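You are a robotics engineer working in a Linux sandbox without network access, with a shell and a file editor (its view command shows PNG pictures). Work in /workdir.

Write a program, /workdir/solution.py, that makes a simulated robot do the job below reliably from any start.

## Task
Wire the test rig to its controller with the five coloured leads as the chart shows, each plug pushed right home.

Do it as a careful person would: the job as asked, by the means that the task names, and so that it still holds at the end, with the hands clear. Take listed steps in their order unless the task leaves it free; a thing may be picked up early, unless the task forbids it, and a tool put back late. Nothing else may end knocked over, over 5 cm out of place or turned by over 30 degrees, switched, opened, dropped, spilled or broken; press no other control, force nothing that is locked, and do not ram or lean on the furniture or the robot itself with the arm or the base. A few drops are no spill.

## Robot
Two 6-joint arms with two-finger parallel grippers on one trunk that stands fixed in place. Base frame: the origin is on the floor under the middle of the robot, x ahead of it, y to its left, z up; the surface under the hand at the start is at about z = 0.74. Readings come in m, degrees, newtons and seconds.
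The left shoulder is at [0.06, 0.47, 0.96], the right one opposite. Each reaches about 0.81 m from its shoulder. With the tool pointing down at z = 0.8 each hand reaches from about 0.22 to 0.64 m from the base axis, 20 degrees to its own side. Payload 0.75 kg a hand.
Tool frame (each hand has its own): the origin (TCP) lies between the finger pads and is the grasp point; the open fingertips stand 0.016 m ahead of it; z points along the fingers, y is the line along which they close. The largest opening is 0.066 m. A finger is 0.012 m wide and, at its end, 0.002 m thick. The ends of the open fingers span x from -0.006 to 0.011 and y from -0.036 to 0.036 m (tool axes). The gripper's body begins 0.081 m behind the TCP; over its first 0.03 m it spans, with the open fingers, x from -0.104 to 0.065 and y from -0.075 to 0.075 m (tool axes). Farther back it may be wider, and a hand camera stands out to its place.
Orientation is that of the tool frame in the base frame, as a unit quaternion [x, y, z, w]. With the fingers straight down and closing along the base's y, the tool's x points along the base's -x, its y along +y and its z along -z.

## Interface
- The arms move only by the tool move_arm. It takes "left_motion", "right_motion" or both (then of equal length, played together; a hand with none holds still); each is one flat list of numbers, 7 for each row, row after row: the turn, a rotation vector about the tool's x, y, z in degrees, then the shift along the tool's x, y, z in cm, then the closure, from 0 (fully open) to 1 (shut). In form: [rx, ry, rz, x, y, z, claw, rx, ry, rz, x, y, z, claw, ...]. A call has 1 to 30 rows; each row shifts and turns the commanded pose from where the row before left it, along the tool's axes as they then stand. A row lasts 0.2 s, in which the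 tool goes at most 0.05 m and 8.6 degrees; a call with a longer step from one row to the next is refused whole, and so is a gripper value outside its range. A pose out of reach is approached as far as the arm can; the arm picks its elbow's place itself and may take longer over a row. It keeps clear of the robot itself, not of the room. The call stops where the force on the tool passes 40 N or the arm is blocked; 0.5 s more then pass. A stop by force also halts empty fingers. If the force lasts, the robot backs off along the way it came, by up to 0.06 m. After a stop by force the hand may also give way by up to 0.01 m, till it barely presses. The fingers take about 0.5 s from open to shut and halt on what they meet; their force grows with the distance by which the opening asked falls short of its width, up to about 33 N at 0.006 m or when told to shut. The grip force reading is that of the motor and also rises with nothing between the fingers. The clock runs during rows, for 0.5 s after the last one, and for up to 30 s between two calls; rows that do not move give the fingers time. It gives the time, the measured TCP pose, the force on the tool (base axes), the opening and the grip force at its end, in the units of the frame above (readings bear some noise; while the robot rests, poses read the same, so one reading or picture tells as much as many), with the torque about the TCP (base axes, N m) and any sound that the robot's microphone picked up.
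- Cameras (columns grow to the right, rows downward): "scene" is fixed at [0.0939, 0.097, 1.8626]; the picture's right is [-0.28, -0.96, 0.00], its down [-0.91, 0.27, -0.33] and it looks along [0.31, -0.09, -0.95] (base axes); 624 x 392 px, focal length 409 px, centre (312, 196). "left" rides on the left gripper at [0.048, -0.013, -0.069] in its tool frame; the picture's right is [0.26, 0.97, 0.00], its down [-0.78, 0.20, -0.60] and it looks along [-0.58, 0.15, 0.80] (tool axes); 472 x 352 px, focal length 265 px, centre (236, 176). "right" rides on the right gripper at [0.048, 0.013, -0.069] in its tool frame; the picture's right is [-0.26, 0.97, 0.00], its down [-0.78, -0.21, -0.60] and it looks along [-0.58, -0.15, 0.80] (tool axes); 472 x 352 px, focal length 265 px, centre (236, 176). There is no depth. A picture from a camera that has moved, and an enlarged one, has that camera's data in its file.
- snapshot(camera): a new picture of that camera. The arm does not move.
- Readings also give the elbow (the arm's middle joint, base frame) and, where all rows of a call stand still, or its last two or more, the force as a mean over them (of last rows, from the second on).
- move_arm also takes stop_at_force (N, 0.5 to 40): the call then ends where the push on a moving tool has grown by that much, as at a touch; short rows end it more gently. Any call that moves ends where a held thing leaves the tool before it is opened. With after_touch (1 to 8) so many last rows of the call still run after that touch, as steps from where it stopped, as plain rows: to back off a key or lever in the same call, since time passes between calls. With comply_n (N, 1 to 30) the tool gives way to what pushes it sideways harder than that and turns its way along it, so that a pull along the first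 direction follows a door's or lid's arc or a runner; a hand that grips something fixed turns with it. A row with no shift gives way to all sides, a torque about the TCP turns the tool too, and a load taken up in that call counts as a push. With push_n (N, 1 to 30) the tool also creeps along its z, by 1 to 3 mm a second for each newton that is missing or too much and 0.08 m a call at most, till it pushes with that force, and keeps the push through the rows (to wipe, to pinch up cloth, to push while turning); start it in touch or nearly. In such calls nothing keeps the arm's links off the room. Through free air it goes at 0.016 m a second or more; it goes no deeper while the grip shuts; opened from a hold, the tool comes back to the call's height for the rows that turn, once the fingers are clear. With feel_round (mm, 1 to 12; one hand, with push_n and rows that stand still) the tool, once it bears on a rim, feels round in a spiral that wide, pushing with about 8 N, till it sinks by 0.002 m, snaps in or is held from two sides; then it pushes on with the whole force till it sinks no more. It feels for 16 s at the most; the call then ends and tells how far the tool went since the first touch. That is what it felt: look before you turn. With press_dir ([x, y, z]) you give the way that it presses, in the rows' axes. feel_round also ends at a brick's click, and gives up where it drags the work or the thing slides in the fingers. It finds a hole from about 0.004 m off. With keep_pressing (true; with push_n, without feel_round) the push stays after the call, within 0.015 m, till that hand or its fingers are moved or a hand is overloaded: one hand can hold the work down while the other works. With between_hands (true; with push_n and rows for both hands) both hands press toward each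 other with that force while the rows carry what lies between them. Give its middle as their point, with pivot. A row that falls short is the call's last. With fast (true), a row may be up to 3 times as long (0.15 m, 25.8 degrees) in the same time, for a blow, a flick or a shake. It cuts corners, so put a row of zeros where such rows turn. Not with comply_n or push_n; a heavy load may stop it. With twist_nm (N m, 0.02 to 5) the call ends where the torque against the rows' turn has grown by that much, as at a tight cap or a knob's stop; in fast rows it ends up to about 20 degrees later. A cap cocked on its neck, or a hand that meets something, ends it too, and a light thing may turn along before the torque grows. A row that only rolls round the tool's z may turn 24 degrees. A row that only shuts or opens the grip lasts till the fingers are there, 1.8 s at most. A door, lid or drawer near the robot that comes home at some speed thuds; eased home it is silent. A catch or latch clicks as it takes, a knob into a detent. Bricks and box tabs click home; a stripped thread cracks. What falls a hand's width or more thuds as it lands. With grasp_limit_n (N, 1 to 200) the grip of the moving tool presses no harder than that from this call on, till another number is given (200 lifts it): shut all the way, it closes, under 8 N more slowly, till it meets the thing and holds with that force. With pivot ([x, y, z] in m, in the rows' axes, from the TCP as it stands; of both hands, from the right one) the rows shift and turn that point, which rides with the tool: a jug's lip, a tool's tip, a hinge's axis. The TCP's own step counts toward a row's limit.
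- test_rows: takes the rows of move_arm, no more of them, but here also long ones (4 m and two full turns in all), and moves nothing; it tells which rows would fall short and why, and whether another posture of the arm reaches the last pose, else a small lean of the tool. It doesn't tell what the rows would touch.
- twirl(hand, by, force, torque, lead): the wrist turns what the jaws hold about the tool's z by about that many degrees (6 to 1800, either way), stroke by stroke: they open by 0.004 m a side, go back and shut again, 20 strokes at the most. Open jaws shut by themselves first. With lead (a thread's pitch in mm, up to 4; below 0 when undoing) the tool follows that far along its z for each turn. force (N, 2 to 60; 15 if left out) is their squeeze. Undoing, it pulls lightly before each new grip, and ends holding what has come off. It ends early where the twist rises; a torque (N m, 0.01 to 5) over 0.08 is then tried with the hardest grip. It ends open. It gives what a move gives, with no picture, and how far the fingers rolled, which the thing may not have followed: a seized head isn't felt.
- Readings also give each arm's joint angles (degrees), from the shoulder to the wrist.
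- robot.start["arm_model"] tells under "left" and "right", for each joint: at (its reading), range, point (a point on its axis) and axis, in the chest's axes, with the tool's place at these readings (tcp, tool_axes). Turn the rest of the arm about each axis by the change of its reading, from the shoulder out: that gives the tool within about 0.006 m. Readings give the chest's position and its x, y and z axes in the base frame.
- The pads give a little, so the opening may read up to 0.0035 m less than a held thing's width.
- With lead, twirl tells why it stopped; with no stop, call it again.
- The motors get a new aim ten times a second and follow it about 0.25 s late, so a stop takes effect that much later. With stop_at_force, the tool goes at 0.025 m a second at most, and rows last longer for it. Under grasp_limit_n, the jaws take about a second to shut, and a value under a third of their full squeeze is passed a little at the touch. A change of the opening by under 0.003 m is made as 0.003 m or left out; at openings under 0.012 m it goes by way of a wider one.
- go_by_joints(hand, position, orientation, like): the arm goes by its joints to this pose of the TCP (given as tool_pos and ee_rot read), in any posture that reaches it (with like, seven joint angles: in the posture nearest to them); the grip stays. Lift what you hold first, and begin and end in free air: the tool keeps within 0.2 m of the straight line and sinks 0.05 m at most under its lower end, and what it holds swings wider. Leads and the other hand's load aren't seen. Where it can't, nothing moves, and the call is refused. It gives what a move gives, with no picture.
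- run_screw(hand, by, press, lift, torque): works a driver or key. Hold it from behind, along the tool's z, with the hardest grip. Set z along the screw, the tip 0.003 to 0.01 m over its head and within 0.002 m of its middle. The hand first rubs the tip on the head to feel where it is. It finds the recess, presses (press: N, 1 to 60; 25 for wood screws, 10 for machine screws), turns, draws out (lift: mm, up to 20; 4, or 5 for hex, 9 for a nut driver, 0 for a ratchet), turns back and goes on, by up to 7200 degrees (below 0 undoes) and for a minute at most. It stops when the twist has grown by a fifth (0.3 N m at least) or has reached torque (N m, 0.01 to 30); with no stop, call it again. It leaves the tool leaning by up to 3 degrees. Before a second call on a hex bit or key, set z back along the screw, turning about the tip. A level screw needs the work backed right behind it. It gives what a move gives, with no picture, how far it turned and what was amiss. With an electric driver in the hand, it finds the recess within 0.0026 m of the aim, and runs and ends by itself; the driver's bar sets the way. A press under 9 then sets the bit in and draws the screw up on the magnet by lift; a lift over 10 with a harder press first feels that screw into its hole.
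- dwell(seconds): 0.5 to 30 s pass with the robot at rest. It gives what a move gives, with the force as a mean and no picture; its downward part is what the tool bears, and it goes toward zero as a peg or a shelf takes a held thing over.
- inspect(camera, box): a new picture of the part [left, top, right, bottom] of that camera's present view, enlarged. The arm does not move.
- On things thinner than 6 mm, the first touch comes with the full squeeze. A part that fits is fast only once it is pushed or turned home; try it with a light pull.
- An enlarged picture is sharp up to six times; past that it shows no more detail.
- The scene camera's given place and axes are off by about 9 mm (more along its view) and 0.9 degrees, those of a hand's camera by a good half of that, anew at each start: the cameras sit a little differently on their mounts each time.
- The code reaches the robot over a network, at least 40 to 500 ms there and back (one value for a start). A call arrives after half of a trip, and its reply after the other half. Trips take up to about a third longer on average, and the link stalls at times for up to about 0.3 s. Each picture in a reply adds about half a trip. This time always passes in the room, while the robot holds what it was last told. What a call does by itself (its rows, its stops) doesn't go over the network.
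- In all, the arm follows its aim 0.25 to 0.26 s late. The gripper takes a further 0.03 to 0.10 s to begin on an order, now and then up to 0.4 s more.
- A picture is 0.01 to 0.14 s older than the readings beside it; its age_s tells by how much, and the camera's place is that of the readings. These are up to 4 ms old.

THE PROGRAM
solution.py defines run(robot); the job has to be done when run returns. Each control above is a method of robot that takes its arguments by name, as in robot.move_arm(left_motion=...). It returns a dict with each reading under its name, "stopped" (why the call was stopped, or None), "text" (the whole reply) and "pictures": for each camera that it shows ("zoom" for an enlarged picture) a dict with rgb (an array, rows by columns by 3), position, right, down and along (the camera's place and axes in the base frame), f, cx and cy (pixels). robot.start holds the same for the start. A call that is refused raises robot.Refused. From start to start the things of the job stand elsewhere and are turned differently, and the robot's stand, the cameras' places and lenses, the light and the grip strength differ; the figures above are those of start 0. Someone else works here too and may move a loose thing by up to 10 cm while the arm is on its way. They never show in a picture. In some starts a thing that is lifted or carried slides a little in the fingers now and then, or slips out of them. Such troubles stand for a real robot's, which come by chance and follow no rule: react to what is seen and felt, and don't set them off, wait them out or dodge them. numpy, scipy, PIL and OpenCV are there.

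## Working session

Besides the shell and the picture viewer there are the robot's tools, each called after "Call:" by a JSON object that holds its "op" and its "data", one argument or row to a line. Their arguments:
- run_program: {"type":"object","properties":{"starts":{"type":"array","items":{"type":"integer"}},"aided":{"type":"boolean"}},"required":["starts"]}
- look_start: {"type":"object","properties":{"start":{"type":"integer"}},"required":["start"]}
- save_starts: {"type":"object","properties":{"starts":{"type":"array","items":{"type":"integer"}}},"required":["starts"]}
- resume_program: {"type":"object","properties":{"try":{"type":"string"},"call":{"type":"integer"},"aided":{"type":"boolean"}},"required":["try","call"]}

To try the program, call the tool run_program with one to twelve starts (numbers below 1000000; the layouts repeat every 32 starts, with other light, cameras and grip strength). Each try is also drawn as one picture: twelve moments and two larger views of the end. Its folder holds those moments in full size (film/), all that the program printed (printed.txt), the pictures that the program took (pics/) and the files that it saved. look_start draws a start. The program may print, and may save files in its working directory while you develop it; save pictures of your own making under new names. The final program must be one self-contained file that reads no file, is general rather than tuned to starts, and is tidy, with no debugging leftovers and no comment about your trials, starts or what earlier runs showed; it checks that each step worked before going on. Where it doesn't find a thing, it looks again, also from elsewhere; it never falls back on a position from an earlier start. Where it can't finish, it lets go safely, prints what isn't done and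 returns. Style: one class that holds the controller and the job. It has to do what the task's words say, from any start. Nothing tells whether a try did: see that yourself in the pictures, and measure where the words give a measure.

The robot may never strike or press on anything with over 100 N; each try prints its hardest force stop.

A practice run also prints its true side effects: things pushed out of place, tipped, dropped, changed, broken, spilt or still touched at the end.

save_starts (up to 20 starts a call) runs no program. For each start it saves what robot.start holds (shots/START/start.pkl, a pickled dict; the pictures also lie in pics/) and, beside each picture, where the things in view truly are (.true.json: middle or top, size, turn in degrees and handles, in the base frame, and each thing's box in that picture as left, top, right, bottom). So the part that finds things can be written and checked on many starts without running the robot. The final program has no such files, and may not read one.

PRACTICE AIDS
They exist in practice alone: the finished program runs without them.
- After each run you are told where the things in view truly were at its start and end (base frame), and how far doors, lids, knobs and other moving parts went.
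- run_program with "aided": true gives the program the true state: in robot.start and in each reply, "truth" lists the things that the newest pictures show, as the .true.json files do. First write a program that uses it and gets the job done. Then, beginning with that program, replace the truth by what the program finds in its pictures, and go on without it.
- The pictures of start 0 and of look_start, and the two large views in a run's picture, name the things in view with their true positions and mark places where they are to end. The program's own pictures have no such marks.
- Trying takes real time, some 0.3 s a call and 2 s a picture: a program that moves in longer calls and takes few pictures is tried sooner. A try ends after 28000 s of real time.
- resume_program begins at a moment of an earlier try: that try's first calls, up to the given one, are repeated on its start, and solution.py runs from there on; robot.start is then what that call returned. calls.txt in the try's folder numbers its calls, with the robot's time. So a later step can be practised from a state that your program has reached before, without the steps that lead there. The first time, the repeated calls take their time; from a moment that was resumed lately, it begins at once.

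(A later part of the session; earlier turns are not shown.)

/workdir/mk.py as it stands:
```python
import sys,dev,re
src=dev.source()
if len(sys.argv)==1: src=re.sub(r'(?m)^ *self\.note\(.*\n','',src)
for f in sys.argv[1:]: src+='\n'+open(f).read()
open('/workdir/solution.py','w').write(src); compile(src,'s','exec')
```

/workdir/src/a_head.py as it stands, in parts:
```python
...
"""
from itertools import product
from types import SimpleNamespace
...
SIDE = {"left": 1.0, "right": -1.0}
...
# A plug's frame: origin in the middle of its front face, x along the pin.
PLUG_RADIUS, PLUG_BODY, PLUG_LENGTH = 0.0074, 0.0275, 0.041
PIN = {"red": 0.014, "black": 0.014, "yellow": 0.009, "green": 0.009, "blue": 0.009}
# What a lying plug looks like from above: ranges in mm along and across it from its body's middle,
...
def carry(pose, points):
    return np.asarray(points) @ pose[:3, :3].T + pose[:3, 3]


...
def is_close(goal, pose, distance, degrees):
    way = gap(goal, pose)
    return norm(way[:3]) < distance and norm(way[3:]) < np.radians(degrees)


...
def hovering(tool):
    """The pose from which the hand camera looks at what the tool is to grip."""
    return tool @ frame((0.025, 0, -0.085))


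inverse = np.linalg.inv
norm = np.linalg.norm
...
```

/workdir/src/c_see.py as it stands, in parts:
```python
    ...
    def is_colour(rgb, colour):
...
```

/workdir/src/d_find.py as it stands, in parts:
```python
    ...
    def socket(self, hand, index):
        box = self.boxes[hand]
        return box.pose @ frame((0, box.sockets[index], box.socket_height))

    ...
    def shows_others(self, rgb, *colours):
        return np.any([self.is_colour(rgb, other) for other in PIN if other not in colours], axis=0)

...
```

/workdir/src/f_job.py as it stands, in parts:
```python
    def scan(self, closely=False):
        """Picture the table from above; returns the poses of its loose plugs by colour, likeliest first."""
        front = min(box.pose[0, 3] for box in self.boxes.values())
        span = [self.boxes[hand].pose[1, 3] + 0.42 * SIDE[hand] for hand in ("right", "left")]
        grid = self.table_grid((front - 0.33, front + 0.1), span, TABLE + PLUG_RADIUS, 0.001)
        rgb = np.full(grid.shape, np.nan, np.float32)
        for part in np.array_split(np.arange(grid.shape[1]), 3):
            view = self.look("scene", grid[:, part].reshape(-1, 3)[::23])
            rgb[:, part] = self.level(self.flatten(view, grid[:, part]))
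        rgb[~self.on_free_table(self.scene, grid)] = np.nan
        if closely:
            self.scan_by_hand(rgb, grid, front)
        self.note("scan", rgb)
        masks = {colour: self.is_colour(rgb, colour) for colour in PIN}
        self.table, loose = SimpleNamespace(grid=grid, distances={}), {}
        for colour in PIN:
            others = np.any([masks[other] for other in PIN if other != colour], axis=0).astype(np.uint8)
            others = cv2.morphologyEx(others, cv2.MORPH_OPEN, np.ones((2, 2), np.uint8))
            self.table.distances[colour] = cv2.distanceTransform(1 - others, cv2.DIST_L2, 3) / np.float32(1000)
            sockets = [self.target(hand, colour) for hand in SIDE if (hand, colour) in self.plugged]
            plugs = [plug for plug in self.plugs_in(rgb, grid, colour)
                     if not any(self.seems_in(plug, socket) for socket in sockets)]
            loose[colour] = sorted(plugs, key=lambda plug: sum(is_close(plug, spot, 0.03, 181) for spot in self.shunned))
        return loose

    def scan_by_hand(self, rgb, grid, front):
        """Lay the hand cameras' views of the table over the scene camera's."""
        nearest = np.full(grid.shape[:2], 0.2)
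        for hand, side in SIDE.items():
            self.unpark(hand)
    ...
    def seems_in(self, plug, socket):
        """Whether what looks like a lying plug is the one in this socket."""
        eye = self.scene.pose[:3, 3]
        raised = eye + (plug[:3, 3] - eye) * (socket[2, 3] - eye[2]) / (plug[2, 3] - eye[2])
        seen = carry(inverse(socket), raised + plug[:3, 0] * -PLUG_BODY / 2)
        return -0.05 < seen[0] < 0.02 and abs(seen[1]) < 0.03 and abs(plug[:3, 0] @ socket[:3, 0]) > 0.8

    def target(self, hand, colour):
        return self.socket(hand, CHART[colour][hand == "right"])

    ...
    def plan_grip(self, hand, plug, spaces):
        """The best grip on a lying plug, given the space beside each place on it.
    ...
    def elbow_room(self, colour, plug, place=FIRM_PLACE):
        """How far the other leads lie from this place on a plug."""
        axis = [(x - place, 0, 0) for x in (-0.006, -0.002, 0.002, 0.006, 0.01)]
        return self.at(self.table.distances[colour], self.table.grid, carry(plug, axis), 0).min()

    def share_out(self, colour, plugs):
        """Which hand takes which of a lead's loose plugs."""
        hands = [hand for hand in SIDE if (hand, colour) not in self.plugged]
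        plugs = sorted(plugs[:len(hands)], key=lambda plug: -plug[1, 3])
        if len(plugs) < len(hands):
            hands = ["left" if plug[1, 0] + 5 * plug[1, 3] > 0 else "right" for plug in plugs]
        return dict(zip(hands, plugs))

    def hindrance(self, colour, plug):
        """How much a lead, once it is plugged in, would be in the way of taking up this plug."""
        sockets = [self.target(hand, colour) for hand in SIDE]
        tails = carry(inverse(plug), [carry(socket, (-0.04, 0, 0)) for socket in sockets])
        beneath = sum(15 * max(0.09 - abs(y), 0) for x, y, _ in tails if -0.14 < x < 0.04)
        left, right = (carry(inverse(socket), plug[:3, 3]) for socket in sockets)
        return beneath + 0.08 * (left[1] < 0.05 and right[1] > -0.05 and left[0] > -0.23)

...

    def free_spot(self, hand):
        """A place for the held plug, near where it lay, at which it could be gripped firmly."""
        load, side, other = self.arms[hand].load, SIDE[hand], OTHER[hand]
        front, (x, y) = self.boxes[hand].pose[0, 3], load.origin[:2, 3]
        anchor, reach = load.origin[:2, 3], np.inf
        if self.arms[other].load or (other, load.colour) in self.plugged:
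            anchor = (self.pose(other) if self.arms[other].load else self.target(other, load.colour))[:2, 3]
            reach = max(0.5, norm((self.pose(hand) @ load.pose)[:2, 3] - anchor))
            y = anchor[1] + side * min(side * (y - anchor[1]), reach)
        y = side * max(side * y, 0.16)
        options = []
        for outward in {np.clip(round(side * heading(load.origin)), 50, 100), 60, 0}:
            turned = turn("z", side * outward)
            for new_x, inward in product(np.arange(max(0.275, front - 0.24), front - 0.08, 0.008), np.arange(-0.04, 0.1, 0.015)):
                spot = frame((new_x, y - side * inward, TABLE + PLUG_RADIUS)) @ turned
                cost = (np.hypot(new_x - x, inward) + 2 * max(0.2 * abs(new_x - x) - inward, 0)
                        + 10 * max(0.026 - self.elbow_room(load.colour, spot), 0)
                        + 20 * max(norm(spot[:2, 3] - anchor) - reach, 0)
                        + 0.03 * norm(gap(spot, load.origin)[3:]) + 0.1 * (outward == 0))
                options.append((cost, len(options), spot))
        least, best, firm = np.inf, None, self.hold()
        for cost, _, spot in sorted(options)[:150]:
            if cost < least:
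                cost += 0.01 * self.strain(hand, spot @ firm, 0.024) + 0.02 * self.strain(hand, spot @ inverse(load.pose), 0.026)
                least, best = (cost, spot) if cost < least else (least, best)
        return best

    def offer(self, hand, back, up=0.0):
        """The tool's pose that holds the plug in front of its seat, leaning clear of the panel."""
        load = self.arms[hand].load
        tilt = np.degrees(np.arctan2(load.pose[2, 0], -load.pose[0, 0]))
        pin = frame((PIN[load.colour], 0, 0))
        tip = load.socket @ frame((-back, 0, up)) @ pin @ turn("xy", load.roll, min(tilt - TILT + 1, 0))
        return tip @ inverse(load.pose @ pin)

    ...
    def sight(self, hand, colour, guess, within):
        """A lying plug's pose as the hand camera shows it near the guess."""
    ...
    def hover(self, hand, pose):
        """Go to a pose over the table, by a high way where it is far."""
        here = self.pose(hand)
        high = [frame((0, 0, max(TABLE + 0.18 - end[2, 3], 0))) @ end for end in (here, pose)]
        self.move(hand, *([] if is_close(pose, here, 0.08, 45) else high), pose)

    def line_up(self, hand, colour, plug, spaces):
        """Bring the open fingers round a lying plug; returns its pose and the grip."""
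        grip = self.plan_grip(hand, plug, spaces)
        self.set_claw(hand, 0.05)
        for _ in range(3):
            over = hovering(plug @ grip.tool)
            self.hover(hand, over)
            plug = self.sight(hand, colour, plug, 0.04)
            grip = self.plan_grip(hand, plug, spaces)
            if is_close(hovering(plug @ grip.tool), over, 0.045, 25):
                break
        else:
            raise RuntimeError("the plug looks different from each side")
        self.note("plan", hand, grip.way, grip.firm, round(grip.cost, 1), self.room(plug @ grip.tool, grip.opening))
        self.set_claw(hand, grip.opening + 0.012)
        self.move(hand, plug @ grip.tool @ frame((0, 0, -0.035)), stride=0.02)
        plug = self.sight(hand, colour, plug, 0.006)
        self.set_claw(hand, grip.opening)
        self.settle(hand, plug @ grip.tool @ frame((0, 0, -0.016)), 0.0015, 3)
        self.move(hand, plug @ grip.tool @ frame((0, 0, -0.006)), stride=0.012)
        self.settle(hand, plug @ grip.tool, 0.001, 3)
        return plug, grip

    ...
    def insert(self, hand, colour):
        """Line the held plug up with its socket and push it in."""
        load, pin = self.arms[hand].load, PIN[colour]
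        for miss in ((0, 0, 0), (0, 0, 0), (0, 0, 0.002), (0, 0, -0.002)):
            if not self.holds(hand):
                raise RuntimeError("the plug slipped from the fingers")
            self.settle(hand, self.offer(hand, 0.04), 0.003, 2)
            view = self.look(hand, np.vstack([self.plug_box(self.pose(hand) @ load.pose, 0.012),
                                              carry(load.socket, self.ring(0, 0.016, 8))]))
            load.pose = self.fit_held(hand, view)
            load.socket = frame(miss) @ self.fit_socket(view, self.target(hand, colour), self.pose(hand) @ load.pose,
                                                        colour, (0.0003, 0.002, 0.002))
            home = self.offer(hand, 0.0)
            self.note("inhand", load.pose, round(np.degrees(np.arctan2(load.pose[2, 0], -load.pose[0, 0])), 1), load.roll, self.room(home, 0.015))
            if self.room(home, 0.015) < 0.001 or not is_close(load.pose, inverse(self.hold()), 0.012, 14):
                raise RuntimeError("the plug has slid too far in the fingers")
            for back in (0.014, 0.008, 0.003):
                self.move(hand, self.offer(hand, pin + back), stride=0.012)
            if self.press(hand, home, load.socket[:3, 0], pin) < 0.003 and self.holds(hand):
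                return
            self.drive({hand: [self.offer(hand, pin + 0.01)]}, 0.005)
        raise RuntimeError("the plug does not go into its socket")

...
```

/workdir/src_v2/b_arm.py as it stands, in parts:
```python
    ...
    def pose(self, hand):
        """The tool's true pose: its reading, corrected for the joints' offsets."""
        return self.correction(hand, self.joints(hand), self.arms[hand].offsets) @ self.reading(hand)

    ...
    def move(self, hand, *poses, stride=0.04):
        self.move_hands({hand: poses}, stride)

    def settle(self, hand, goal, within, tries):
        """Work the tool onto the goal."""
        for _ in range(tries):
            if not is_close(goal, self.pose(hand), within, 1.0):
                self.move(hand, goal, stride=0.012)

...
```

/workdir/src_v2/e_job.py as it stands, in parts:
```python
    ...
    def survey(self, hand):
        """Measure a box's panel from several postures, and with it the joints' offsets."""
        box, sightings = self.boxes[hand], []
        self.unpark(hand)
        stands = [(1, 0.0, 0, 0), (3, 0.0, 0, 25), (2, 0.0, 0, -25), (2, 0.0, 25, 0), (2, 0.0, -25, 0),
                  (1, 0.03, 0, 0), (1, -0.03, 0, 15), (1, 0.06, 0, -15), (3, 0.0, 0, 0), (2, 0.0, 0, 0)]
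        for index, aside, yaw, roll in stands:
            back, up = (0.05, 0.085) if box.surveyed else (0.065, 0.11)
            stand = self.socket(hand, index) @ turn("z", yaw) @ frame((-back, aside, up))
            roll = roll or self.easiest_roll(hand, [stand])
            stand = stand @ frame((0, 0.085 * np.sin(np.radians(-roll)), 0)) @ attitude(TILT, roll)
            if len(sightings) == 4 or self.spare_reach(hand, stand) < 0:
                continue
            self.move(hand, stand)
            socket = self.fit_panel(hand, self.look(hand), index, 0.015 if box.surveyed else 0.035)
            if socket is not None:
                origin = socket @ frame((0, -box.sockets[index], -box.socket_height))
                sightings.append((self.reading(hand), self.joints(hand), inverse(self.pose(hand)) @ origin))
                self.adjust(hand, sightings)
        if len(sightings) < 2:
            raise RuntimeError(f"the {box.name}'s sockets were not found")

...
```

View /workdir/v/m.png

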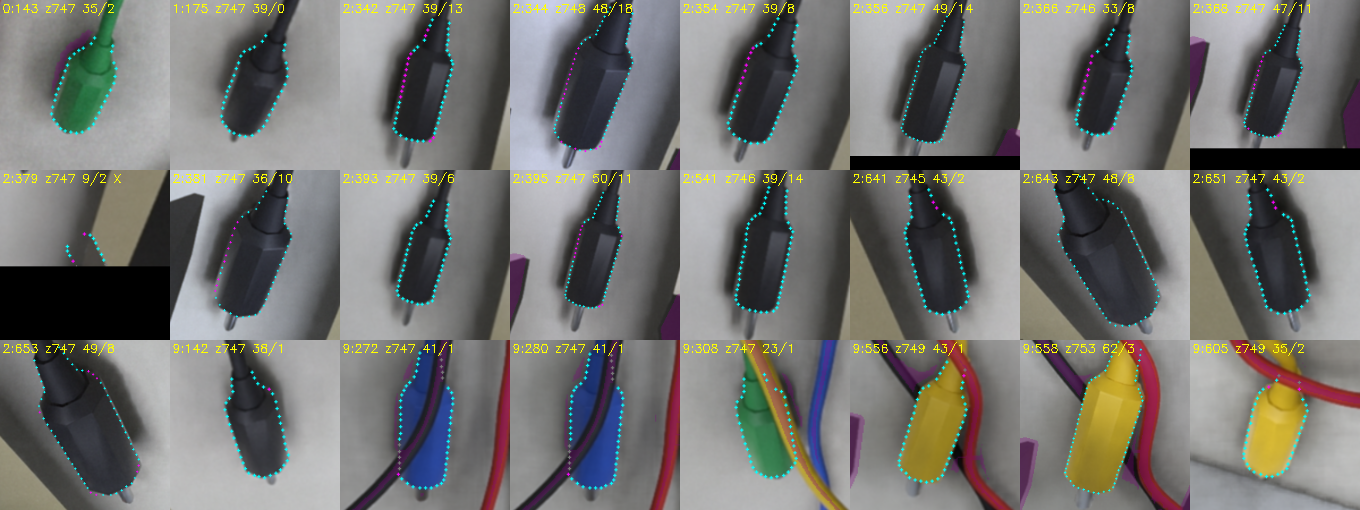

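```bash
cd /workdir && python3 - <<'E'
import re
def sub(f,a,b):
    s=open(f).read(); assert s.count(a)==1,(f,a,s.count(a)); open(f,'w').write(s.replace(a,b))
F='src/f_job.py'
sub('src/a_head.py','from itertools import product','from itertools import combinations, permutations, product')
sub('src/a_head.py','PLUG_RADIUS, PLUG_BODY, PLUG_LENGTH = 0.0074, 0.0275, 0.041\n','PLUG_RADIUS, PLUG_BODY, PLUG_LENGTH, CORD_LENGTH = 0.0074, 0.0275, 0.041, 0.63\n')
sub(F,'''        for _ in range(3):
            over = hovering(plug @ grip.tool)
            self.hover(hand, over)
            plug = self.sight(hand, colour, plug, 0.04)
            grip = self.plan_grip(hand, plug, spaces)
            if is_close(hovering(plug @ grip.tool), over, 0.045, 25):
                break
        else:
            raise RuntimeError("the plug looks different from each side")
''','''        for plans_left in (2, 1, 0):
            over = hovering(plug @ grip.tool)
            self.hover(hand, over)
            plug = self.sight(hand, colour, plug, 0.04)
            if plans_left:
                grip = self.plan_grip(hand, plug, spaces)
            if is_close(hovering(plug @ grip.tool), over, 0.045, 25):
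                break
''')
s=open(F).read()
a=s.index('    def hindrance('); b=s.index('    def free_spot(')
s=s[:a]+'''    def hindrance(self, colour, plug, own_socket):
        """How much a lead, once it is plugged in, would be in the way of another lead's loose plug.

        Its plugs may stand over that plug, its loop may cover it, or catch its cord on the way to its socket.
        """
        left, right = (self.target(hand, colour) for hand in SIDE)
        tails = carry(inverse(plug), [carry(socket, (-0.04, 0, 0)) for socket in (left, right)])
        beneath = sum(15 * max(0.09 - abs(y), 0) for x, y, _ in tails if -0.14 < x < 0.04)
        middle, half = (left[:2, 3] + right[:2, 3]) / 2, (left[1, 3] - right[1, 3]) / 2
        depth = PLUG_LENGTH + np.sqrt(max(2 * (CORD_LENGTH / np.pi) ** 2 - half ** 2, 0))
        outside = (norm((plug[:2, 3] - middle) / (depth, half)) - 1) * depth
        caught = np.clip(0.5 - outside / 0.08, 0, 1) * (0.3 + (abs(own_socket[1, 3] - middle[1]) > half))
        return beneath + 2 * max(0.05 - abs(outside), 0) + 4 * half ** 2 * caught

    def choose(self, loose, whole):
        """The lead to wire next and its plugs by hand; with whole, one whose loose plugs are all in sight.

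        A half-wired lead comes first, then one that lies clear and begins the order with the least hindrance.
        """
        leads = {colour: self.share_out(colour, plugs) for colour, plugs in loose.items()}
        hindrances = {(first, later): sum(self.hindrance(first, plug, self.target(hand, later))
                                          for hand, plug in leads[later].items())
                      for first, later in permutations(leads, 2)}
        options = []
        for colour, plugs in leads.items():
            wired = sum((hand, colour) in self.plugged for hand in SIDE)
            if plugs and not (whole and wired + len(plugs) < 2):
                troubles = {hand: self.troubles.count((hand, colour)) for hand in plugs}
                cost = 0.3 * sum(troubles.values()) - 0.5 * wired
                cost += sum(0.2 * (self.boxes[hand].pose[0, 3] - plug[0, 3])
                            + 10 * max(0.016 - self.elbow_room(colour, plug), 0) for hand, plug in plugs.items())
                cost += min(sum(hindrances[pair] for pair in combinations((colour, *rest), 2))
                            for rest in permutations(other for other in leads if leads[other] and other != colour))
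                # A plug that cannot be taken where it lies is drawn out by its lead's other end.
                easy = {hand: plug for hand, plug in plugs.items() if troubles[hand] < min(troubles.values()) + 3}
                options.append((cost, colour, easy))
        return min(options)[1:] if options else None

'''+s[b:]
open(F,'w').write(s)
sub(F,'''        masks = {colour: self.is_colour(rgb, colour) for colour in PIN}
        self.table, loose''','''        self.table, loose''')
sub(F,'''            others = np.any([masks[other] for other in PIN if other != colour], axis=0).astype(np.uint8)
            others = cv2.morphologyEx(others, cv2.MORPH_OPEN, np.ones((2, 2), np.uint8))
''','''            others = cv2.morphologyEx(self.shows_others(rgb, colour).astype(np.uint8), cv2.MORPH_OPEN, np.ones((2, 2)))
''')
sub(F,'''                     if not any(self.seems_in(plug, socket) for socket in sockets)]
            loose[colour] = sorted(plugs, key=lambda plug: sum(is_close(plug, spot, 0.03, 181) for spot in self.shunned))
        return loose
''','''                     if not any(self.seems_in(plug, socket) for socket in sockets)]
            loose[colour] = sorted((plug for plug in plugs if closely or not self.doubts(plug)), key=self.doubts)
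        return loose

    def doubts(self, plug):
        """How often a hand's camera has found no plug at this place."""
        return sum(is_close(plug, spot, 0.02, 181) for spot in self.shunned)
''')
sub(F,'''                self.move(hand, self.offer(hand, pin + back), stride=0.012)
''','''                self.move(hand, self.offer(hand, pin + back), stride=0.012)
            self.settle(hand, self.offer(hand, pin + 0.003), 0.002, 2)
''')
sub(F,'''        if len(sightings) < 2:''','''        if len(sightings) < 2:''') if False else None
s=open('src/e_job.py').read().rstrip('\n')+'\n'; open('src/e_job.py','w').write(s)
E
head -3 src/f_job.py; grep -n "front - 0.33" src/*.py; timeout 560 python3 mock.py 0 1 2 5 9 14 2>&1 | cut -c1-170 | tail -40
```

```text
    def scan(self, closely=False):
        """Picture the table from above; returns the poses of its loose plugs by colour, likeliest first."""
src/f_job.py:6:        grid = self.table_grid((front - 0.33, front + 0.1), span, TABLE + PLUG_RADIUS, 0.001)
0 0.545 -0.17 t 313 calls 201 cpu 2 blu yel gre red bla [] 
1 0.545 -0.17 t 353 calls 223 cpu 8 blu gre yel red bla [('r', 'blue', (0, -10, 0), 28.0), ('spot', [0.46, -0.39], -85), ('r', 'yellow', (180, 25.0, -40), 94.5), ('spot',
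2 0.495 -0.27 t 340 calls 221 cpu 4 yel blu red gre bla [('l', 'black', (0, 10, 24), 46.0), ('spot', [0.28, 0.26], 89), ('r', 'black', (0, 10, -24), 46.0), ('spot', [0.28
5 0.545 -0.17 t 328 calls 211 cpu 4 red blu yel bla gre [('r', 'red', (0, 10, 32), np.float64(58.2)), ('spot', [0.46, -0.15], -60)] 
9 0.545 -0.17 t 342 calls 221 cpu 7 yel red blu gre bla [('r', 'yellow', (10, 25.0, 24), 60.5), ('spot', [0.46, -0.26], -88), ('r', 'red', (10, 10, 32), 64.0), ('spot', [
14 0.495 -0.28 t 327 calls 211 cpu 5 blu red yel gre bla [('r', 'red', (10, 25.0, 24), np.float64(69.3)), ('spot', [0.41, -0.23], -86)] 
```

```bash
cd /workdir && python3 mk.py rec.py && rm -rf src_v3 && cp -r src src_v3
```

```text
(no output)
```

Call:
{"op": "run_program", "data": {
  "starts": [34,5,7,8,41,12,16,17,21,24,27,28]
}}

```text
start 34: the program ran to its end; ended at 634 s after 536 calls; force stops 6, the hardest at 40 N; side effects: none; picture: runs/022_start34/film.png
truly, at the start (base frame, m): red lead middle [0.385, 0.029, 0.743]; red plug middle [0.424, 0.378, 0.748], turned -5.0 degrees; red plug middle [0.346, -0.319, 0.748], turned -5.0 degrees; black lead middle [0.218, -0.062, 0.743]; black plug middle [0.225, 0.264, 0.748], turned 0.0 degrees; black plug middle [0.211, -0.388, 0.748], turned 0.0 degrees; yellow lead middle [0.427, -0.025, 0.743]; yellow plug middle [0.437, 0.299, 0.748], turned -1.0 degrees; yellow plug middle [0.418, -0.349, 0.748], turned -1.0 degrees; green lead middle [0.274, -0.064, 0.743]; green plug middle [0.277, 0.296, 0.748], turned 0.0 degrees; green plug middle [0.271, -0.425, 0.748], turned -12.0 degrees; blue lead middle [0.298, -0.176, 0.743]; blue plug middle [0.361, 0.154, 0.748], turned -10.0 degrees; blue plug middle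 [0.234, -0.506, 0.748], turned -10.0 degrees
truly, at the end (base frame, m): red lead middle [0.339, 0.08, 0.756]; red plug middle [0.481, 0.31, 0.79], turned 89.0 degrees; red plug middle [0.481, -0.135, 0.79], turned 99.0 degrees; black lead middle [0.352, 0.028, 0.763]; black plug middle [0.481, 0.245, 0.79], turned -89.0 degrees; black plug middle [0.481, -0.195, 0.79], turned -90.0 degrees; yellow lead middle [0.378, -0.09, 0.759]; yellow plug middle [0.479, 0.155, 0.79], turned -95.0 degrees; yellow plug middle [0.479, -0.335, 0.791], turned 76.0 degrees; green lead middle [0.338, -0.153, 0.76]; green plug middle [0.479, 0.08, 0.79], turned 91.0 degrees; green plug middle [0.479, -0.395, 0.79], turned 90.0 degrees; blue lead middle [0.322, -0.157, 0.758]; blue plug middle [0.479, 0.005, 0.79], turned -90.0 degrees; blue plug middle [0.479, -0.275, 0.79], turned -92.0 degrees
right hand, black lead: the plug is not where it was seen
right hand, black lead: the plug is not where it was seen
right hand, black lead: the plug is not where it was seen
gaps [1.0, 0.6, 0.8, 0.5, 0.7, 0.7, -0.0, 0.7, 0.7, 0.6] real 1470

start 5: the program ran to its end; ended at 511 s after 415 calls; force stops 9, the hardest at 40 N; side effects: none; picture: runs/022_start5/film.png
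truly, at the start (base frame, m): red lead middle [0.464, 0.115, 0.743]; red plug middle [0.422, 0.459, 0.748], turned 5.0 degrees; red plug middle [0.514, -0.221, 0.748], turned -6.0 degrees; black lead middle [0.329, -0.09, 0.744]; black plug middle [0.273, 0.23, 0.748], turned 5.0 degrees; black plug middle [0.374, -0.411, 0.748], turned 9.0 degrees; yellow lead middle [0.505, -0.011, 0.744]; yellow plug middle [0.453, 0.292, 0.748], turned 34.0 degrees; yellow plug middle [0.49, -0.327, 0.748], turned -173.0 degrees; green lead middle [0.307, 0.034, 0.743]; green plug middle [0.334, 0.391, 0.748], turned -3.0 degrees; green plug middle [0.273, -0.324, 0.748], turned -4.0 degrees; blue lead middle [0.426, -0.013, 0.743]; blue plug middle [0.4, 0.322, 0.748], turned 5.0 degrees; blue plug middle [0.451, -0.348, 0.748], turned 5.0 degrees
truly, at the end (base frame, m): red lead middle [0.469, 0.19, 0.755]; red plug middle [0.531, 0.41, 0.79], turned -90.0 degrees; red plug middle [0.531, -0.035, 0.79], turned -19.0 degrees; black lead middle [0.404, 0.12, 0.757]; black plug middle [0.531, 0.345, 0.79], turned -87.0 degrees; black plug middle [0.531, -0.095, 0.789], turned 114.0 degrees; yellow lead middle [0.426, 0.009, 0.758]; yellow plug middle [0.529, 0.255, 0.79], turned 89.0 degrees; yellow plug middle [0.529, -0.235, 0.79], turned 90.0 degrees; green lead middle [0.387, -0.047, 0.757]; green plug middle [0.529, 0.18, 0.79], turned -147.0 degrees; green plug middle [0.529, -0.295, 0.79], turned 164.0 degrees; blue lead middle [0.395, 0.011, 0.759]; blue plug middle [0.529, 0.105, 0.79], turned -88.0 degrees; blue plug middle [0.529, -0.175, 0.79], turned 94.0 degrees

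gaps [0.7, 0.1, 0.6, 0.7, 0.9, 0.7, 1.3, 0.5, 0.5, 0.3] real 1193

start 7: the program ran to its end; ended at 483 s after 437 calls; force stops 9, the hardest at 40 N; side effects: none; picture: runs/022_start7/film.png
truly, at the start (base frame, m): red lead middle [0.437, -0.012, 0.743]; red plug middle [0.376, 0.331, 0.748], turned 2.0 degrees; red plug middle [0.498, -0.357, 0.748], turned 10.0 degrees; black lead middle [0.264, 0.072, 0.743]; black plug middle [0.27, 0.399, 0.748], turned 0.0 degrees; black plug middle [0.257, -0.254, 0.748], turned 0.0 degrees; yellow lead middle [0.466, 0.083, 0.744]; yellow plug middle [0.483, 0.407, 0.748], turned -3.0 degrees; yellow plug middle [0.451, -0.241, 0.748], turned -5.0 degrees; green lead middle [0.445, 0.201, 0.743]; green plug middle [0.406, 0.559, 0.748], turned 8.0 degrees; green plug middle [0.486, -0.157, 0.748], turned 4.0 degrees; blue lead middle [0.405, -0.002, 0.744]; blue plug middle [0.528, 0.309, 0.748], turned 153.0 degrees; blue plug middle [0.327, -0.327, 0.748], turned -8.0 degrees
truly, at the end (base frame, m): red lead middle [0.437, 0.233, 0.756]; red plug middle [0.531, 0.46, 0.79], turned -88.0 degrees; red plug middle [0.531, 0.015, 0.79], turned -89.0 degrees; black lead middle [0.402, 0.178, 0.763]; black plug middle [0.531, 0.395, 0.79], turned -101.0 degrees; black plug middle [0.531, -0.045, 0.79], turned -95.0 degrees; yellow lead middle [0.425, 0.06, 0.76]; yellow plug middle [0.529, 0.305, 0.791], turned 97.0 degrees; yellow plug middle [0.529, -0.185, 0.791], turned 77.0 degrees; green lead middle [0.399, -0.004, 0.76]; green plug middle [0.529, 0.23, 0.79], turned -89.0 degrees; green plug middle [0.529, -0.245, 0.79], turned 90.0 degrees; blue lead middle [0.368, 0.019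, 0.758]; blue plug middle [0.529, 0.155, 0.79], turned -89.0 degrees; blue plug middle [0.529, -0.125, 0.79], turned -62.0 degrees

gaps [1.0, -0.1, 0.9, 0.8, 0.8, 0.6, 0.5, 0.6, 0.6, 0.3] real 1220

start 8: the program ran to its end; ended at 499 s after 440 calls; force stops 11, the hardest at 40 N; side effects: none; picture: runs/022_start8/film.png
truly, at the start (base frame, m): red lead middle [0.365, -0.055, 0.743]; red plug middle [0.364, 0.295, 0.748], turned 4.0 degrees; red plug middle [0.35, -0.405, 0.748], turned 3.0 degrees; black lead middle [0.265, -0.041, 0.743]; black plug middle [0.266, 0.285, 0.748], turned 1.0 degrees; black plug middle [0.264, -0.368, 0.748], turned 1.0 degrees; yellow lead middle [0.528, -0.056, 0.743]; yellow plug middle [0.512, 0.268, 0.748], turned 4.0 degrees; yellow plug middle [0.544, -0.379, 0.748], turned 7.0 degrees; green lead middle [0.336, 0.05, 0.743]; green plug middle [0.375, 0.406, 0.748], turned -5.0 degrees; green plug middle [0.33, -0.31, 0.748], turned -6.0 degrees; blue lead middle [0.435, 0.091, 0.743]; blue plug middle [0.461, 0.427, 0.748], turned -3.0 degrees; blue plug middle [0.408, -0.244, 0.748], turned -3.0 degrees
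truly, at the end (base frame, m): red lead middle [0.39, 0.191, 0.757]; red plug middle [0.531, 0.41, 0.79], turned -75.0 degrees; red plug middle [0.531, -0.035, 0.79], turned -90.0 degrees; black lead middle [0.404, 0.129, 0.761]; black plug middle [0.532, 0.345, 0.79], turned -68.0 degrees; black plug middle [0.531, -0.095, 0.79], turned -150.0 degrees; yellow lead middle [0.433, 0.007, 0.755]; yellow plug middle [0.529, 0.255, 0.79], turned 89.0 degrees; yellow plug middle [0.529, -0.235, 0.79], turned 64.0 degrees; green lead middle [0.391, -0.042, 0.757]; green plug middle [0.529, 0.18, 0.79], turned -104.0 degrees; green plug middle [0.529, -0.295, 0.79], turned 54.0 degrees; blue lead middle [0.403, 0.014, 0.758]; blue plug middle [0.529, 0.105, 0.791], turned 176.0 degrees; blue plug middle [0.529, -0.175, 0.79], turned 110.0 degrees
right hand, red lead: the plug does not go into its socket
gaps [0.8, 0.0, 0.7, 1.1, 0.5, 0.8, 0.1, 0.7, 0.6, 0.6] real 1191

start 41: the program ran to its end; ended at 2333 s after 1649 calls; force stops 8, the hardest at 40 N; side effects: none; picture: runs/022_start41/film.png
truly, at the start (base frame, m): red lead middle [0.496, 0.155, 0.743]; red plug middle [0.526, -0.179, 0.748], turned 7.0 degrees; black lead middle [0.316, -0.023, 0.743]; black plug middle [0.354, 0.301, 0.748], turned -6.0 degrees; black plug middle [0.277, -0.348, 0.748], turned -6.0 degrees; yellow lead middle [0.51, 0.057, 0.744]; yellow plug middle [0.486, 0.374, 0.748], turned 1.0 degrees; yellow plug middle [0.512, -0.262, 0.748], turned 6.0 degrees; green lead middle [0.416, 0.165, 0.743]; green plug middle [0.405, 0.525, 0.748], turned 3.0 degrees; green plug middle [0.443, -0.194, 0.748], turned 4.0 degrees; blue lead middle [0.452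, -0.018, 0.743]; blue plug middle [0.433, 0.318, 0.748], turned 7.0 degrees; blue plug middle [0.473, -0.353, 0.748], turned 6.0 degrees
truly, at the end (base frame, m): red lead middle [0.437, 0.15, 0.768]; red plug middle [0.531, 0.41, 0.79], turned -77.0 degrees; red plug middle [0.531, -0.035, 0.79], turned -90.0 degrees; black lead middle [0.408, 0.135, 0.758]; black plug middle [0.531, 0.345, 0.79], turned -87.0 degrees; black plug middle [0.531, -0.095, 0.79], turned 95.0 degrees; yellow lead middle [0.441, -0.018, 0.754]; yellow plug middle [0.529, 0.255, 0.79], turned -81.0 degrees; yellow plug middle [0.483, -0.296, 0.755], turned -72.0 degrees; green lead middle [0.389, -0.053, 0.756]; green plug middle [0.529, 0.18, 0.79], turned 93.0 degrees; green plug middle [0.529, -0.295, 0.79], turned -90.0 degrees; blue lead middle [0.407, 0.007, 0.756]; blue plug middle [0.529, 0.105, 0.79], turned 120.0 degrees; blue plug middle [0.529, -0.175, 0.79], turned 93.0 degrees
right hand, yellow lead: the socket is empty
right hand, yellow lead: the plug is not where it was seen
right hand, yellow lead: the plug is not where it was seen
right hand, yellow lead: the plug is not where it was seen
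right hand, yellow lead: the plug is not where it was seen
right hand, yellow lead: the plug is not where it was seen
right hand, yellow lead: the plug is not where it was seen
right hand, yellow lead: the plug is not where it was seen
right hand, yellow lead: the plug is not where it was seen
right hand, yellow lead: the plug is not where it was seen
right hand, yellow lead: the plug is not where it was seen
right hand, yellow lead: the plug is not where it was seen
right hand, yellow lead: the plug is not where it was seen
right hand, yellow lead: the plug is not where it was seen
right hand, yellow lead: the plug is not where it was seen
right hand, yellow lead: the plug is not where it was seen
right hand, yellow lead: the plug is not where it was seen
right hand, yellow lead: the plug is not where it was seen
right hand, yellow lead: the plug is not where it was seen
right hand, yellow lead: the plug is not where it was seen
right hand, yellow lead: the socket is empty
right hand, yellow lead: the plug is not where it was seen
right hand, yellow lead: the plug is not where it was seen
right hand, yellow lead: the plug is not where it was seen
right hand, yellow lead: the plug is not where it was seen
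right hand, yellow lead: the plug is not where it was seen
right hand, yellow lead: the plug is not where it was seen
right hand, yellow lead: the plug is not where it was seen
right hand, yellow lead: the plug is not where it was seen
right hand, yellow lead: the plug is not where it was seen
right hand, yellow lead: the socket is empty
Not done: the yellow plug is not home in the controller
gaps [1.5, 0.6, 0.8, 0.5, 0.7, 1.0, -0.2, 1.0, 0.1] real 3775

start 12: the program ran to its end; ended at 1587 s after 1085 calls; force stops 5, the hardest at 40 N; side effects: none; picture: runs/022_start12/film.png
truly, at the start (base frame, m): red lead middle [0.437, -0.08, 0.743]; red plug middle [0.445, 0.269, 0.748], turned -1.0 degrees; red plug middle [0.428, -0.428, 0.748], turned -2.0 degrees; black lead middle [0.217, 0.0, 0.743]; black plug middle [0.22, 0.327, 0.748], turned 1.0 degrees; black plug middle [0.215, -0.326, 0.748], turned 1.0 degrees; yellow lead middle [0.422, -0.022, 0.744]; yellow plug middle [0.391, 0.3, 0.748], turned -163.0 degrees; yellow plug middle [0.465, -0.337, 0.748], turned 17.0 degrees; green lead middle [0.309, -0.071, 0.743]; green plug middle [0.279, 0.288, 0.748], turned 6.0 degrees; green plug middle [0.34, -0.43, 0.748], turned 6.0 degrees; blue lead middle [0.405, 0.074, 0.743]; blue plug middle [0.418, 0.41, 0.748], turned -1.0 degrees; blue plug middle [0.391, -0.262, 0.748], turned -1.0 degrees
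truly, at the end (base frame, m): red lead middle [0.402, 0.134, 0.759]; red plug middle [0.481, 0.41, 0.79], turned -84.0 degrees; red plug middle [0.481, -0.035, 0.79], turned 86.0 degrees; black lead middle [0.359, 0.115, 0.762]; black plug middle [0.481, 0.345, 0.79], turned 90.0 degrees; black plug middle [0.482, -0.095, 0.79], turned 90.0 degrees; yellow lead middle [0.397, 0.023, 0.756]; yellow plug middle [0.479, 0.255, 0.791], turned 100.0 degrees; yellow plug middle [0.479, -0.235, 0.789], turned 153.0 degrees; green lead middle [0.339, -0.051, 0.757]; green plug middle [0.479, 0.18, 0.79], turned -127.0 degrees; green plug middle [0.479, -0.295, 0.79], turned 91.0 degrees; blue lead middle [0.386, -0.041, 0.765]; blue plug middle [0.479, 0.105, 0.79], turned 95.0 degrees; blue plug middle [0.445, -0.224, 0.755], turned 31.0 degrees
right hand, black lead: the plug is not where it was seen
right hand, black lead: the plug is not where it was seen
right hand, black lead: stopped in row 1 (right hand): the force on the tool passed its limit at 40 N (the rea
right hand, blue lead: the socket is empty
right hand, blue lead: the plug is not where it was seen
right hand, blue lead: the plug is not where it was seen
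right hand, blue lead: the plug is not where it was seen
right hand, blue lead: the plug is not where it was seen
right hand, blue lead: the plug is not where it was seen
right hand, blue lead: the plug is not where it was seen
right hand, blue lead: the plug is not where it was seen
right hand, blue lead: the plug is not where it was seen
right hand, blue lead: the plug is not where it was seen
right hand, blue lead: the plug is not where it was seen
right hand, blue lead: the plug is not where it was seen
right hand, blue lead: the plug is not where it was seen
right hand, blue lead: the socket is empty
right hand, blue lead: the socket is empty
Not done: the blue plug is not home in the controller
gaps [0.8, 0.4, 0.5, 0.6, 0.5, 0.8, 0.1, 1.0, 0.3] real 2584

start 16: the program ran to its end; ended at 693 s after 542 calls; force stops 8, the hardest at 45 N; side effects: none; picture: runs/022_start16/film.png
truly, at the start (base frame, m): red lead middle [0.42, 0.095, 0.743]; red plug middle [0.375, 0.441, 0.748], turned 9.0 degrees; red plug middle [0.462, -0.248, 0.748], turned 1.0 degrees; black lead middle [0.213, 0.004, 0.743]; black plug middle [0.218, 0.33, 0.748], turned 0.0 degrees; black plug middle [0.208, -0.323, 0.748], turned 0.0 degrees; yellow lead middle [0.395, -0.111, 0.743]; yellow plug middle [0.458, 0.206, 0.748], turned -13.0 degrees; yellow plug middle [0.334, -0.43, 0.748], turned -10.0 degrees; green lead middle [0.28, -0.087, 0.743]; green plug middle [0.278, 0.273, 0.748], turned 1.0 degrees; green plug middle [0.284, -0.448, 0.748], turned 1.0 degrees; blue lead middle [0.367, 0.014, 0.743]; blue plug middle [0.373, 0.35, 0.748], turned 0.0 degrees; blue plug middle [0.361, -0.323, 0.748], turned -5.0 degrees
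truly, at the end (base frame, m): red lead middle [0.339, 0.137, 0.757]; red plug middle [0.481, 0.36, 0.79], turned -84.0 degrees; red plug middle [0.481, -0.085, 0.79], turned -90.0 degrees; black lead middle [0.352, 0.078, 0.763]; black plug middle [0.481, 0.295, 0.79], turned -88.0 degrees; black plug middle [0.481, -0.145, 0.79], turned 66.0 degrees; yellow lead middle [0.374, -0.043, 0.76]; yellow plug middle [0.479, 0.204, 0.79], turned 97.0 degrees; yellow plug middle [0.479, -0.285, 0.79], turned 106.0 degrees; green lead middle [0.358, -0.093, 0.757]; green plug middle [0.479, 0.13, 0.79], turned -104.0 degrees; green plug middle [0.479, -0.345, 0.79], turned 93.0 degrees; blue lead middle [0.348, -0.03, 0.757]; blue plug middle [0.479, 0.055, 0.79], turned -93.0 degrees; blue plug middle [0.479, -0.225, 0.79], turned 94.0 degrees
right hand, black lead: stopped in row 1 (right hand): the force on the tool passed its limit at 45 N (the rea
right hand, black lead: the plug is not where it was seen
right hand, black lead: the plug is not where it was seen
gaps [1.1, -0.2, 0.7, 0.7, 0.8, 0.9, 0.0, 0.5, 0.5, 0.2] real 1556

start 17: the program ran to its end; ended at 514 s after 446 calls; force stops 13, the hardest at 40 N; side effects: none; picture: runs/022_start17/film.png
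truly, at the start (base frame, m): red lead middle [0.487, -0.074, 0.743]; red plug middle [0.482, 0.276, 0.748], turned 2.0 degrees; red plug middle [0.49, -0.425, 0.748], turned 2.0 degrees; black lead middle [0.4, 0.148, 0.743]; black plug middle [0.397, 0.475, 0.748], turned 2.0 degrees; black plug middle [0.404, -0.178, 0.748], turned 2.0 degrees; yellow lead middle [0.511, 0.039, 0.743]; yellow plug middle [0.519, 0.363, 0.748], turned 0.0 degrees; yellow plug middle [0.504, -0.285, 0.748], turned 0.0 degrees; green lead middle [0.301, 0.039, 0.743]; green plug middle [0.282, 0.399, 0.748], turned 4.0 degrees; green plug middle [0.32, -0.321, 0.748], turned 4.0 degrees; blue lead middle [0.429, 0.025, 0.743]; blue plug middle [0.407, 0.361, 0.748], turned 5.0 degrees; blue plug middle [0.451, -0.31, 0.748], turned 5.0 degrees
truly, at the end (base frame, m): red lead middle [0.43, 0.162, 0.756]; red plug middle [0.531, 0.41, 0.79], turned -89.0 degrees; red plug middle [0.531, -0.035, 0.79], turned -91.0 degrees; black lead middle [0.401, 0.126, 0.763]; black plug middle [0.531, 0.345, 0.79], turned -91.0 degrees; black plug middle [0.532, -0.095, 0.79], turned -93.0 degrees; yellow lead middle [0.431, 0.011, 0.757]; yellow plug middle [0.529, 0.255, 0.789], turned -37.0 degrees; yellow plug middle [0.529, -0.235, 0.79], turned 104.0 degrees; green lead middle [0.386, -0.055, 0.76]; green plug middle [0.529, 0.18, 0.79], turned -114.0 degrees; green plug middle [0.529, -0.295, 0.791], turned 50.0 degrees; blue lead middle [0.412, 0.027, 0.759]; blue plug middle [0.529, 0.105, 0.79], turned -116.0 degrees; blue plug middle [0.529, -0.175, 0.79], turned 85.0 degrees

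gaps [1.0, 0.5, 1.0, 0.7, 0.6, 1.0, -0.1, 0.6, 0.7, 0.6] real 1269

start 21: the program ran to its end; ended at 537 s after 393 calls; force stops 6, the hardest at 40 N; side effects: none; picture: runs/022_start21/film.png
truly, at the start (base frame, m): red lead middle [0.326, -0.017, 0.743]; red plug middle [0.328, 0.333, 0.748], turned 1.0 degrees; red plug middle [0.323, -0.367, 0.748], turned 1.0 degrees; black lead middle [0.226, -0.085, 0.743]; black plug middle [0.225, 0.241, 0.748], turned 1.0 degrees; black plug middle [0.227, -0.412, 0.748], turned 1.0 degrees; yellow lead middle [0.439, 0.044, 0.744]; yellow plug middle [0.414, 0.35, 0.748], turned 16.0 degrees; yellow plug middle [0.375, -0.26, 0.748], turned -4.0 degrees; green lead middle [0.276, -0.088, 0.743]; green plug middle [0.281, 0.272, 0.748], turned 0.0 degrees; green plug middle [0.272, -0.448, 0.748], turned 0.0 degrees; blue lead middle [0.422, -0.132, 0.743]; blue plug middle [0.377, 0.191, 0.748], turned -3.0 degrees; blue plug middle [0.468, -0.454, 0.748], turned -2.0 degrees
truly, at the end (base frame, m): red lead middle [0.336, 0.138, 0.758]; red plug middle [0.481, 0.36, 0.79], turned -90.0 degrees; red plug middle [0.481, -0.085, 0.79], turned -166.0 degrees; black lead middle [0.352, 0.076, 0.763]; black plug middle [0.481, 0.295, 0.79], turned 113.0 degrees; black plug middle [0.481, -0.145, 0.79], turned 87.0 degrees; yellow lead middle [0.375, -0.04, 0.761]; yellow plug middle [0.479, 0.205, 0.791], turned 100.0 degrees; yellow plug middle [0.479, -0.285, 0.79], turned 83.0 degrees; green lead middle [0.336, -0.104, 0.758]; green plug middle [0.479, 0.13, 0.79], turned -89.0 degrees; green plug middle [0.479, -0.345, 0.79], turned 27.0 degrees; blue lead middle [0.408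, -0.09, 0.757]; blue plug middle [0.479, 0.055, 0.79], turned -85.0 degrees; blue plug middle [0.479, -0.225, 0.79], turned 90.0 degrees

gaps [1.0, 0.6, 0.7, 0.7, 0.7, 1.0, 0.0, 0.6, 0.5, 0.5] real 1116

start 24: the program ran to its end; ended at 572 s after 398 calls; force stops 5, the hardest at 40 N; side effects: none; picture: runs/022_start24/film.png
truly, at the start (base frame, m): red lead middle [0.393, -0.027, 0.743]; red plug middle [0.436, 0.319, 0.748], turned -7.0 degrees; red plug middle [0.348, -0.372, 0.748], turned -6.0 degrees; black lead middle [0.23, 0.158, 0.743]; black plug middle [0.236, 0.484, 0.748], turned 0.0 degrees; black plug middle [0.223, -0.169, 0.748], turned 0.0 degrees; yellow lead middle [0.465, 0.142, 0.743]; yellow plug middle [0.469, 0.466, 0.748], turned 0.0 degrees; yellow plug middle [0.461, -0.182, 0.748], turned 0.0 degrees; green lead middle [0.334, 0.183, 0.743]; green plug middle [0.319, 0.543, 0.748], turned 4.0 degrees; green plug middle [0.352, -0.177, 0.748], turned 4.0 degrees; blue lead middle [0.388, 0.028, 0.744]; blue plug middle [0.359, 0.358, 0.748], turned 4.0 degrees; blue plug middle [0.402, -0.298, 0.748], turned -15.0 degrees
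truly, at the end (base frame, m): red lead middle [0.391, 0.205, 0.757]; red plug middle [0.481, 0.46, 0.79], turned -90.0 degrees; red plug middle [0.481, 0.015, 0.79], turned -88.0 degrees; black lead middle [0.355, 0.167, 0.762]; black plug middle [0.481, 0.395, 0.79], turned -90.0 degrees; black plug middle [0.481, -0.045, 0.79], turned -90.0 degrees; yellow lead middle [0.381, 0.073, 0.761]; yellow plug middle [0.479, 0.305, 0.79], turned -86.0 degrees; yellow plug middle [0.479, -0.185, 0.79], turned 88.0 degrees; green lead middle [0.344, 0.02, 0.759]; green plug middle [0.479, 0.23, 0.79], turned -120.0 degrees; green plug middle [0.479, -0.245, 0.79], turned 2.0 degrees; blue lead middle [0.35, 0.052, 0.758]; blue plug middle [0.479, 0.155, 0.79], turned -172.0 degrees; blue plug middle [0.479, -0.125, 0.79], turned 88.0 degrees

gaps [1.0, -0.1, 0.6, 0.5, 0.5, 0.8, 0.9, 0.5, 0.7, 0.7] real 1261

start 27: the program ran to its end; ended at 563 s after 467 calls; force stops 8, the hardest at 40 N; side effects: none; picture: runs/022_start27/film.png
truly, at the start (base frame, m): red lead middle [0.447, 0.013, 0.743]; red plug middle [0.391, 0.357, 0.748], turned 11.0 degrees; red plug middle [0.507, -0.328, 0.748], turned 4.0 degrees; black lead middle [0.336, 0.052, 0.743]; black plug middle [0.291, 0.375, 0.748], turned 9.0 degrees; black plug middle [0.379, -0.271, 0.748], turned 9.0 degrees; yellow lead middle [0.495, 0.138, 0.743]; yellow plug middle [0.459, 0.457, 0.748], turned 4.0 degrees; yellow plug middle [0.512, -0.184, 0.748], turned 5.0 degrees; green lead middle [0.3, 0.074, 0.743]; green plug middle [0.33, 0.43, 0.748], turned 5.0 degrees; green plug middle [0.283, -0.282, 0.748], turned -2.0 degrees; blue lead middle [0.482, -0.034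, 0.744]; blue plug middle [0.508, 0.298, 0.748], turned 7.0 degrees; blue plug middle [0.437, -0.364, 0.748], turned -173.0 degrees
truly, at the end (base frame, m): red lead middle [0.388, 0.234, 0.757]; red plug middle [0.531, 0.46, 0.79], turned -90.0 degrees; red plug middle [0.531, 0.015, 0.79], turned -90.0 degrees; black lead middle [0.405, 0.163, 0.76]; black plug middle [0.531, 0.395, 0.79], turned -90.0 degrees; black plug middle [0.531, -0.045, 0.79], turned -91.0 degrees; yellow lead middle [0.429, 0.062, 0.757]; yellow plug middle [0.529, 0.305, 0.789], turned -37.0 degrees; yellow plug middle [0.529, -0.185, 0.79], turned 85.0 degrees; green lead middle [0.397, 0.019, 0.763]; green plug middle [0.529, 0.23, 0.79], turned -137.0 degrees; green plug middle [0.529, -0.245, 0.79], turned 77.0 degrees; blue lead middle [0.373, 0.033, 0.759]; blue plug middle [0.529, 0.155, 0.79], turned 90.0 degrees; blue plug middle [0.529, -0.125, 0.79], turned -83.0 degrees
left hand, black lead: the plug has slid too far in the fingers
gaps [0.3, -0.5, 1.0, 0.3, 0.8, 0.9, 0.4, 0.6, 0.7, 0.5] real 1390

start 28: the program ran to its end; ended at 575 s after 404 calls; force stops 4, the hardest at 40 N; side effects: none; picture: runs/022_start28/film.png
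truly, at the start (base frame, m): red lead middle [0.389, 0.107, 0.743]; red plug middle [0.344, 0.45, 0.748], turned 10.0 degrees; red plug middle [0.453, -0.232, 0.748], turned 8.0 degrees; black lead middle [0.226, -0.007, 0.743]; black plug middle [0.229, 0.32, 0.748], turned 0.0 degrees; black plug middle [0.223, -0.333, 0.748], turned 0.0 degrees; yellow lead middle [0.419, -0.049, 0.743]; yellow plug middle [0.42, 0.273, 0.748], turned 1.0 degrees; yellow plug middle [0.414, -0.37, 0.748], turned 3.0 degrees; green lead middle [0.323, -0.064, 0.743]; green plug middle [0.289, 0.294, 0.748], turned 12.0 degrees; green plug middle [0.348, -0.424, 0.748], turned 7.0 degrees; blue lead middle [0.347, -0.003, 0.743]; blue plug middle [0.297, 0.326, 0.748], turned 22.0 degrees; blue plug middle [0.351, -0.339, 0.748], turned 1.0 degrees
truly, at the end (base frame, m): red lead middle [0.347, 0.12, 0.757]; red plug middle [0.481, 0.36, 0.79], turned -87.0 degrees; red plug middle [0.481, -0.085, 0.79], turned -91.0 degrees; black lead middle [0.352, 0.071, 0.763]; black plug middle [0.481, 0.295, 0.79], turned -89.0 degrees; black plug middle [0.481, -0.145, 0.79], turned 90.0 degrees; yellow lead middle [0.38, -0.039, 0.758]; yellow plug middle [0.479, 0.204, 0.791], turned 97.0 degrees; yellow plug middle [0.479, -0.285, 0.791], turned 66.0 degrees; green lead middle [0.347, -0.098, 0.756]; green plug middle [0.479, 0.13, 0.79], turned 156.0 degrees; green plug middle [0.479, -0.345, 0.79], turned 112.0 degrees; blue lead middle [0.35, -0.042, 0.757]; blue plug middle [0.479, 0.055, 0.791], turned -108.0 degrees; blue plug middle [0.479, -0.225, 0.79], turned 49.0 degrees

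gaps [0.9, 0.6, 0.9, 0.8, 0.7, 0.9, -0.1, 0.6, 0.6, 0.6] real 1215
```

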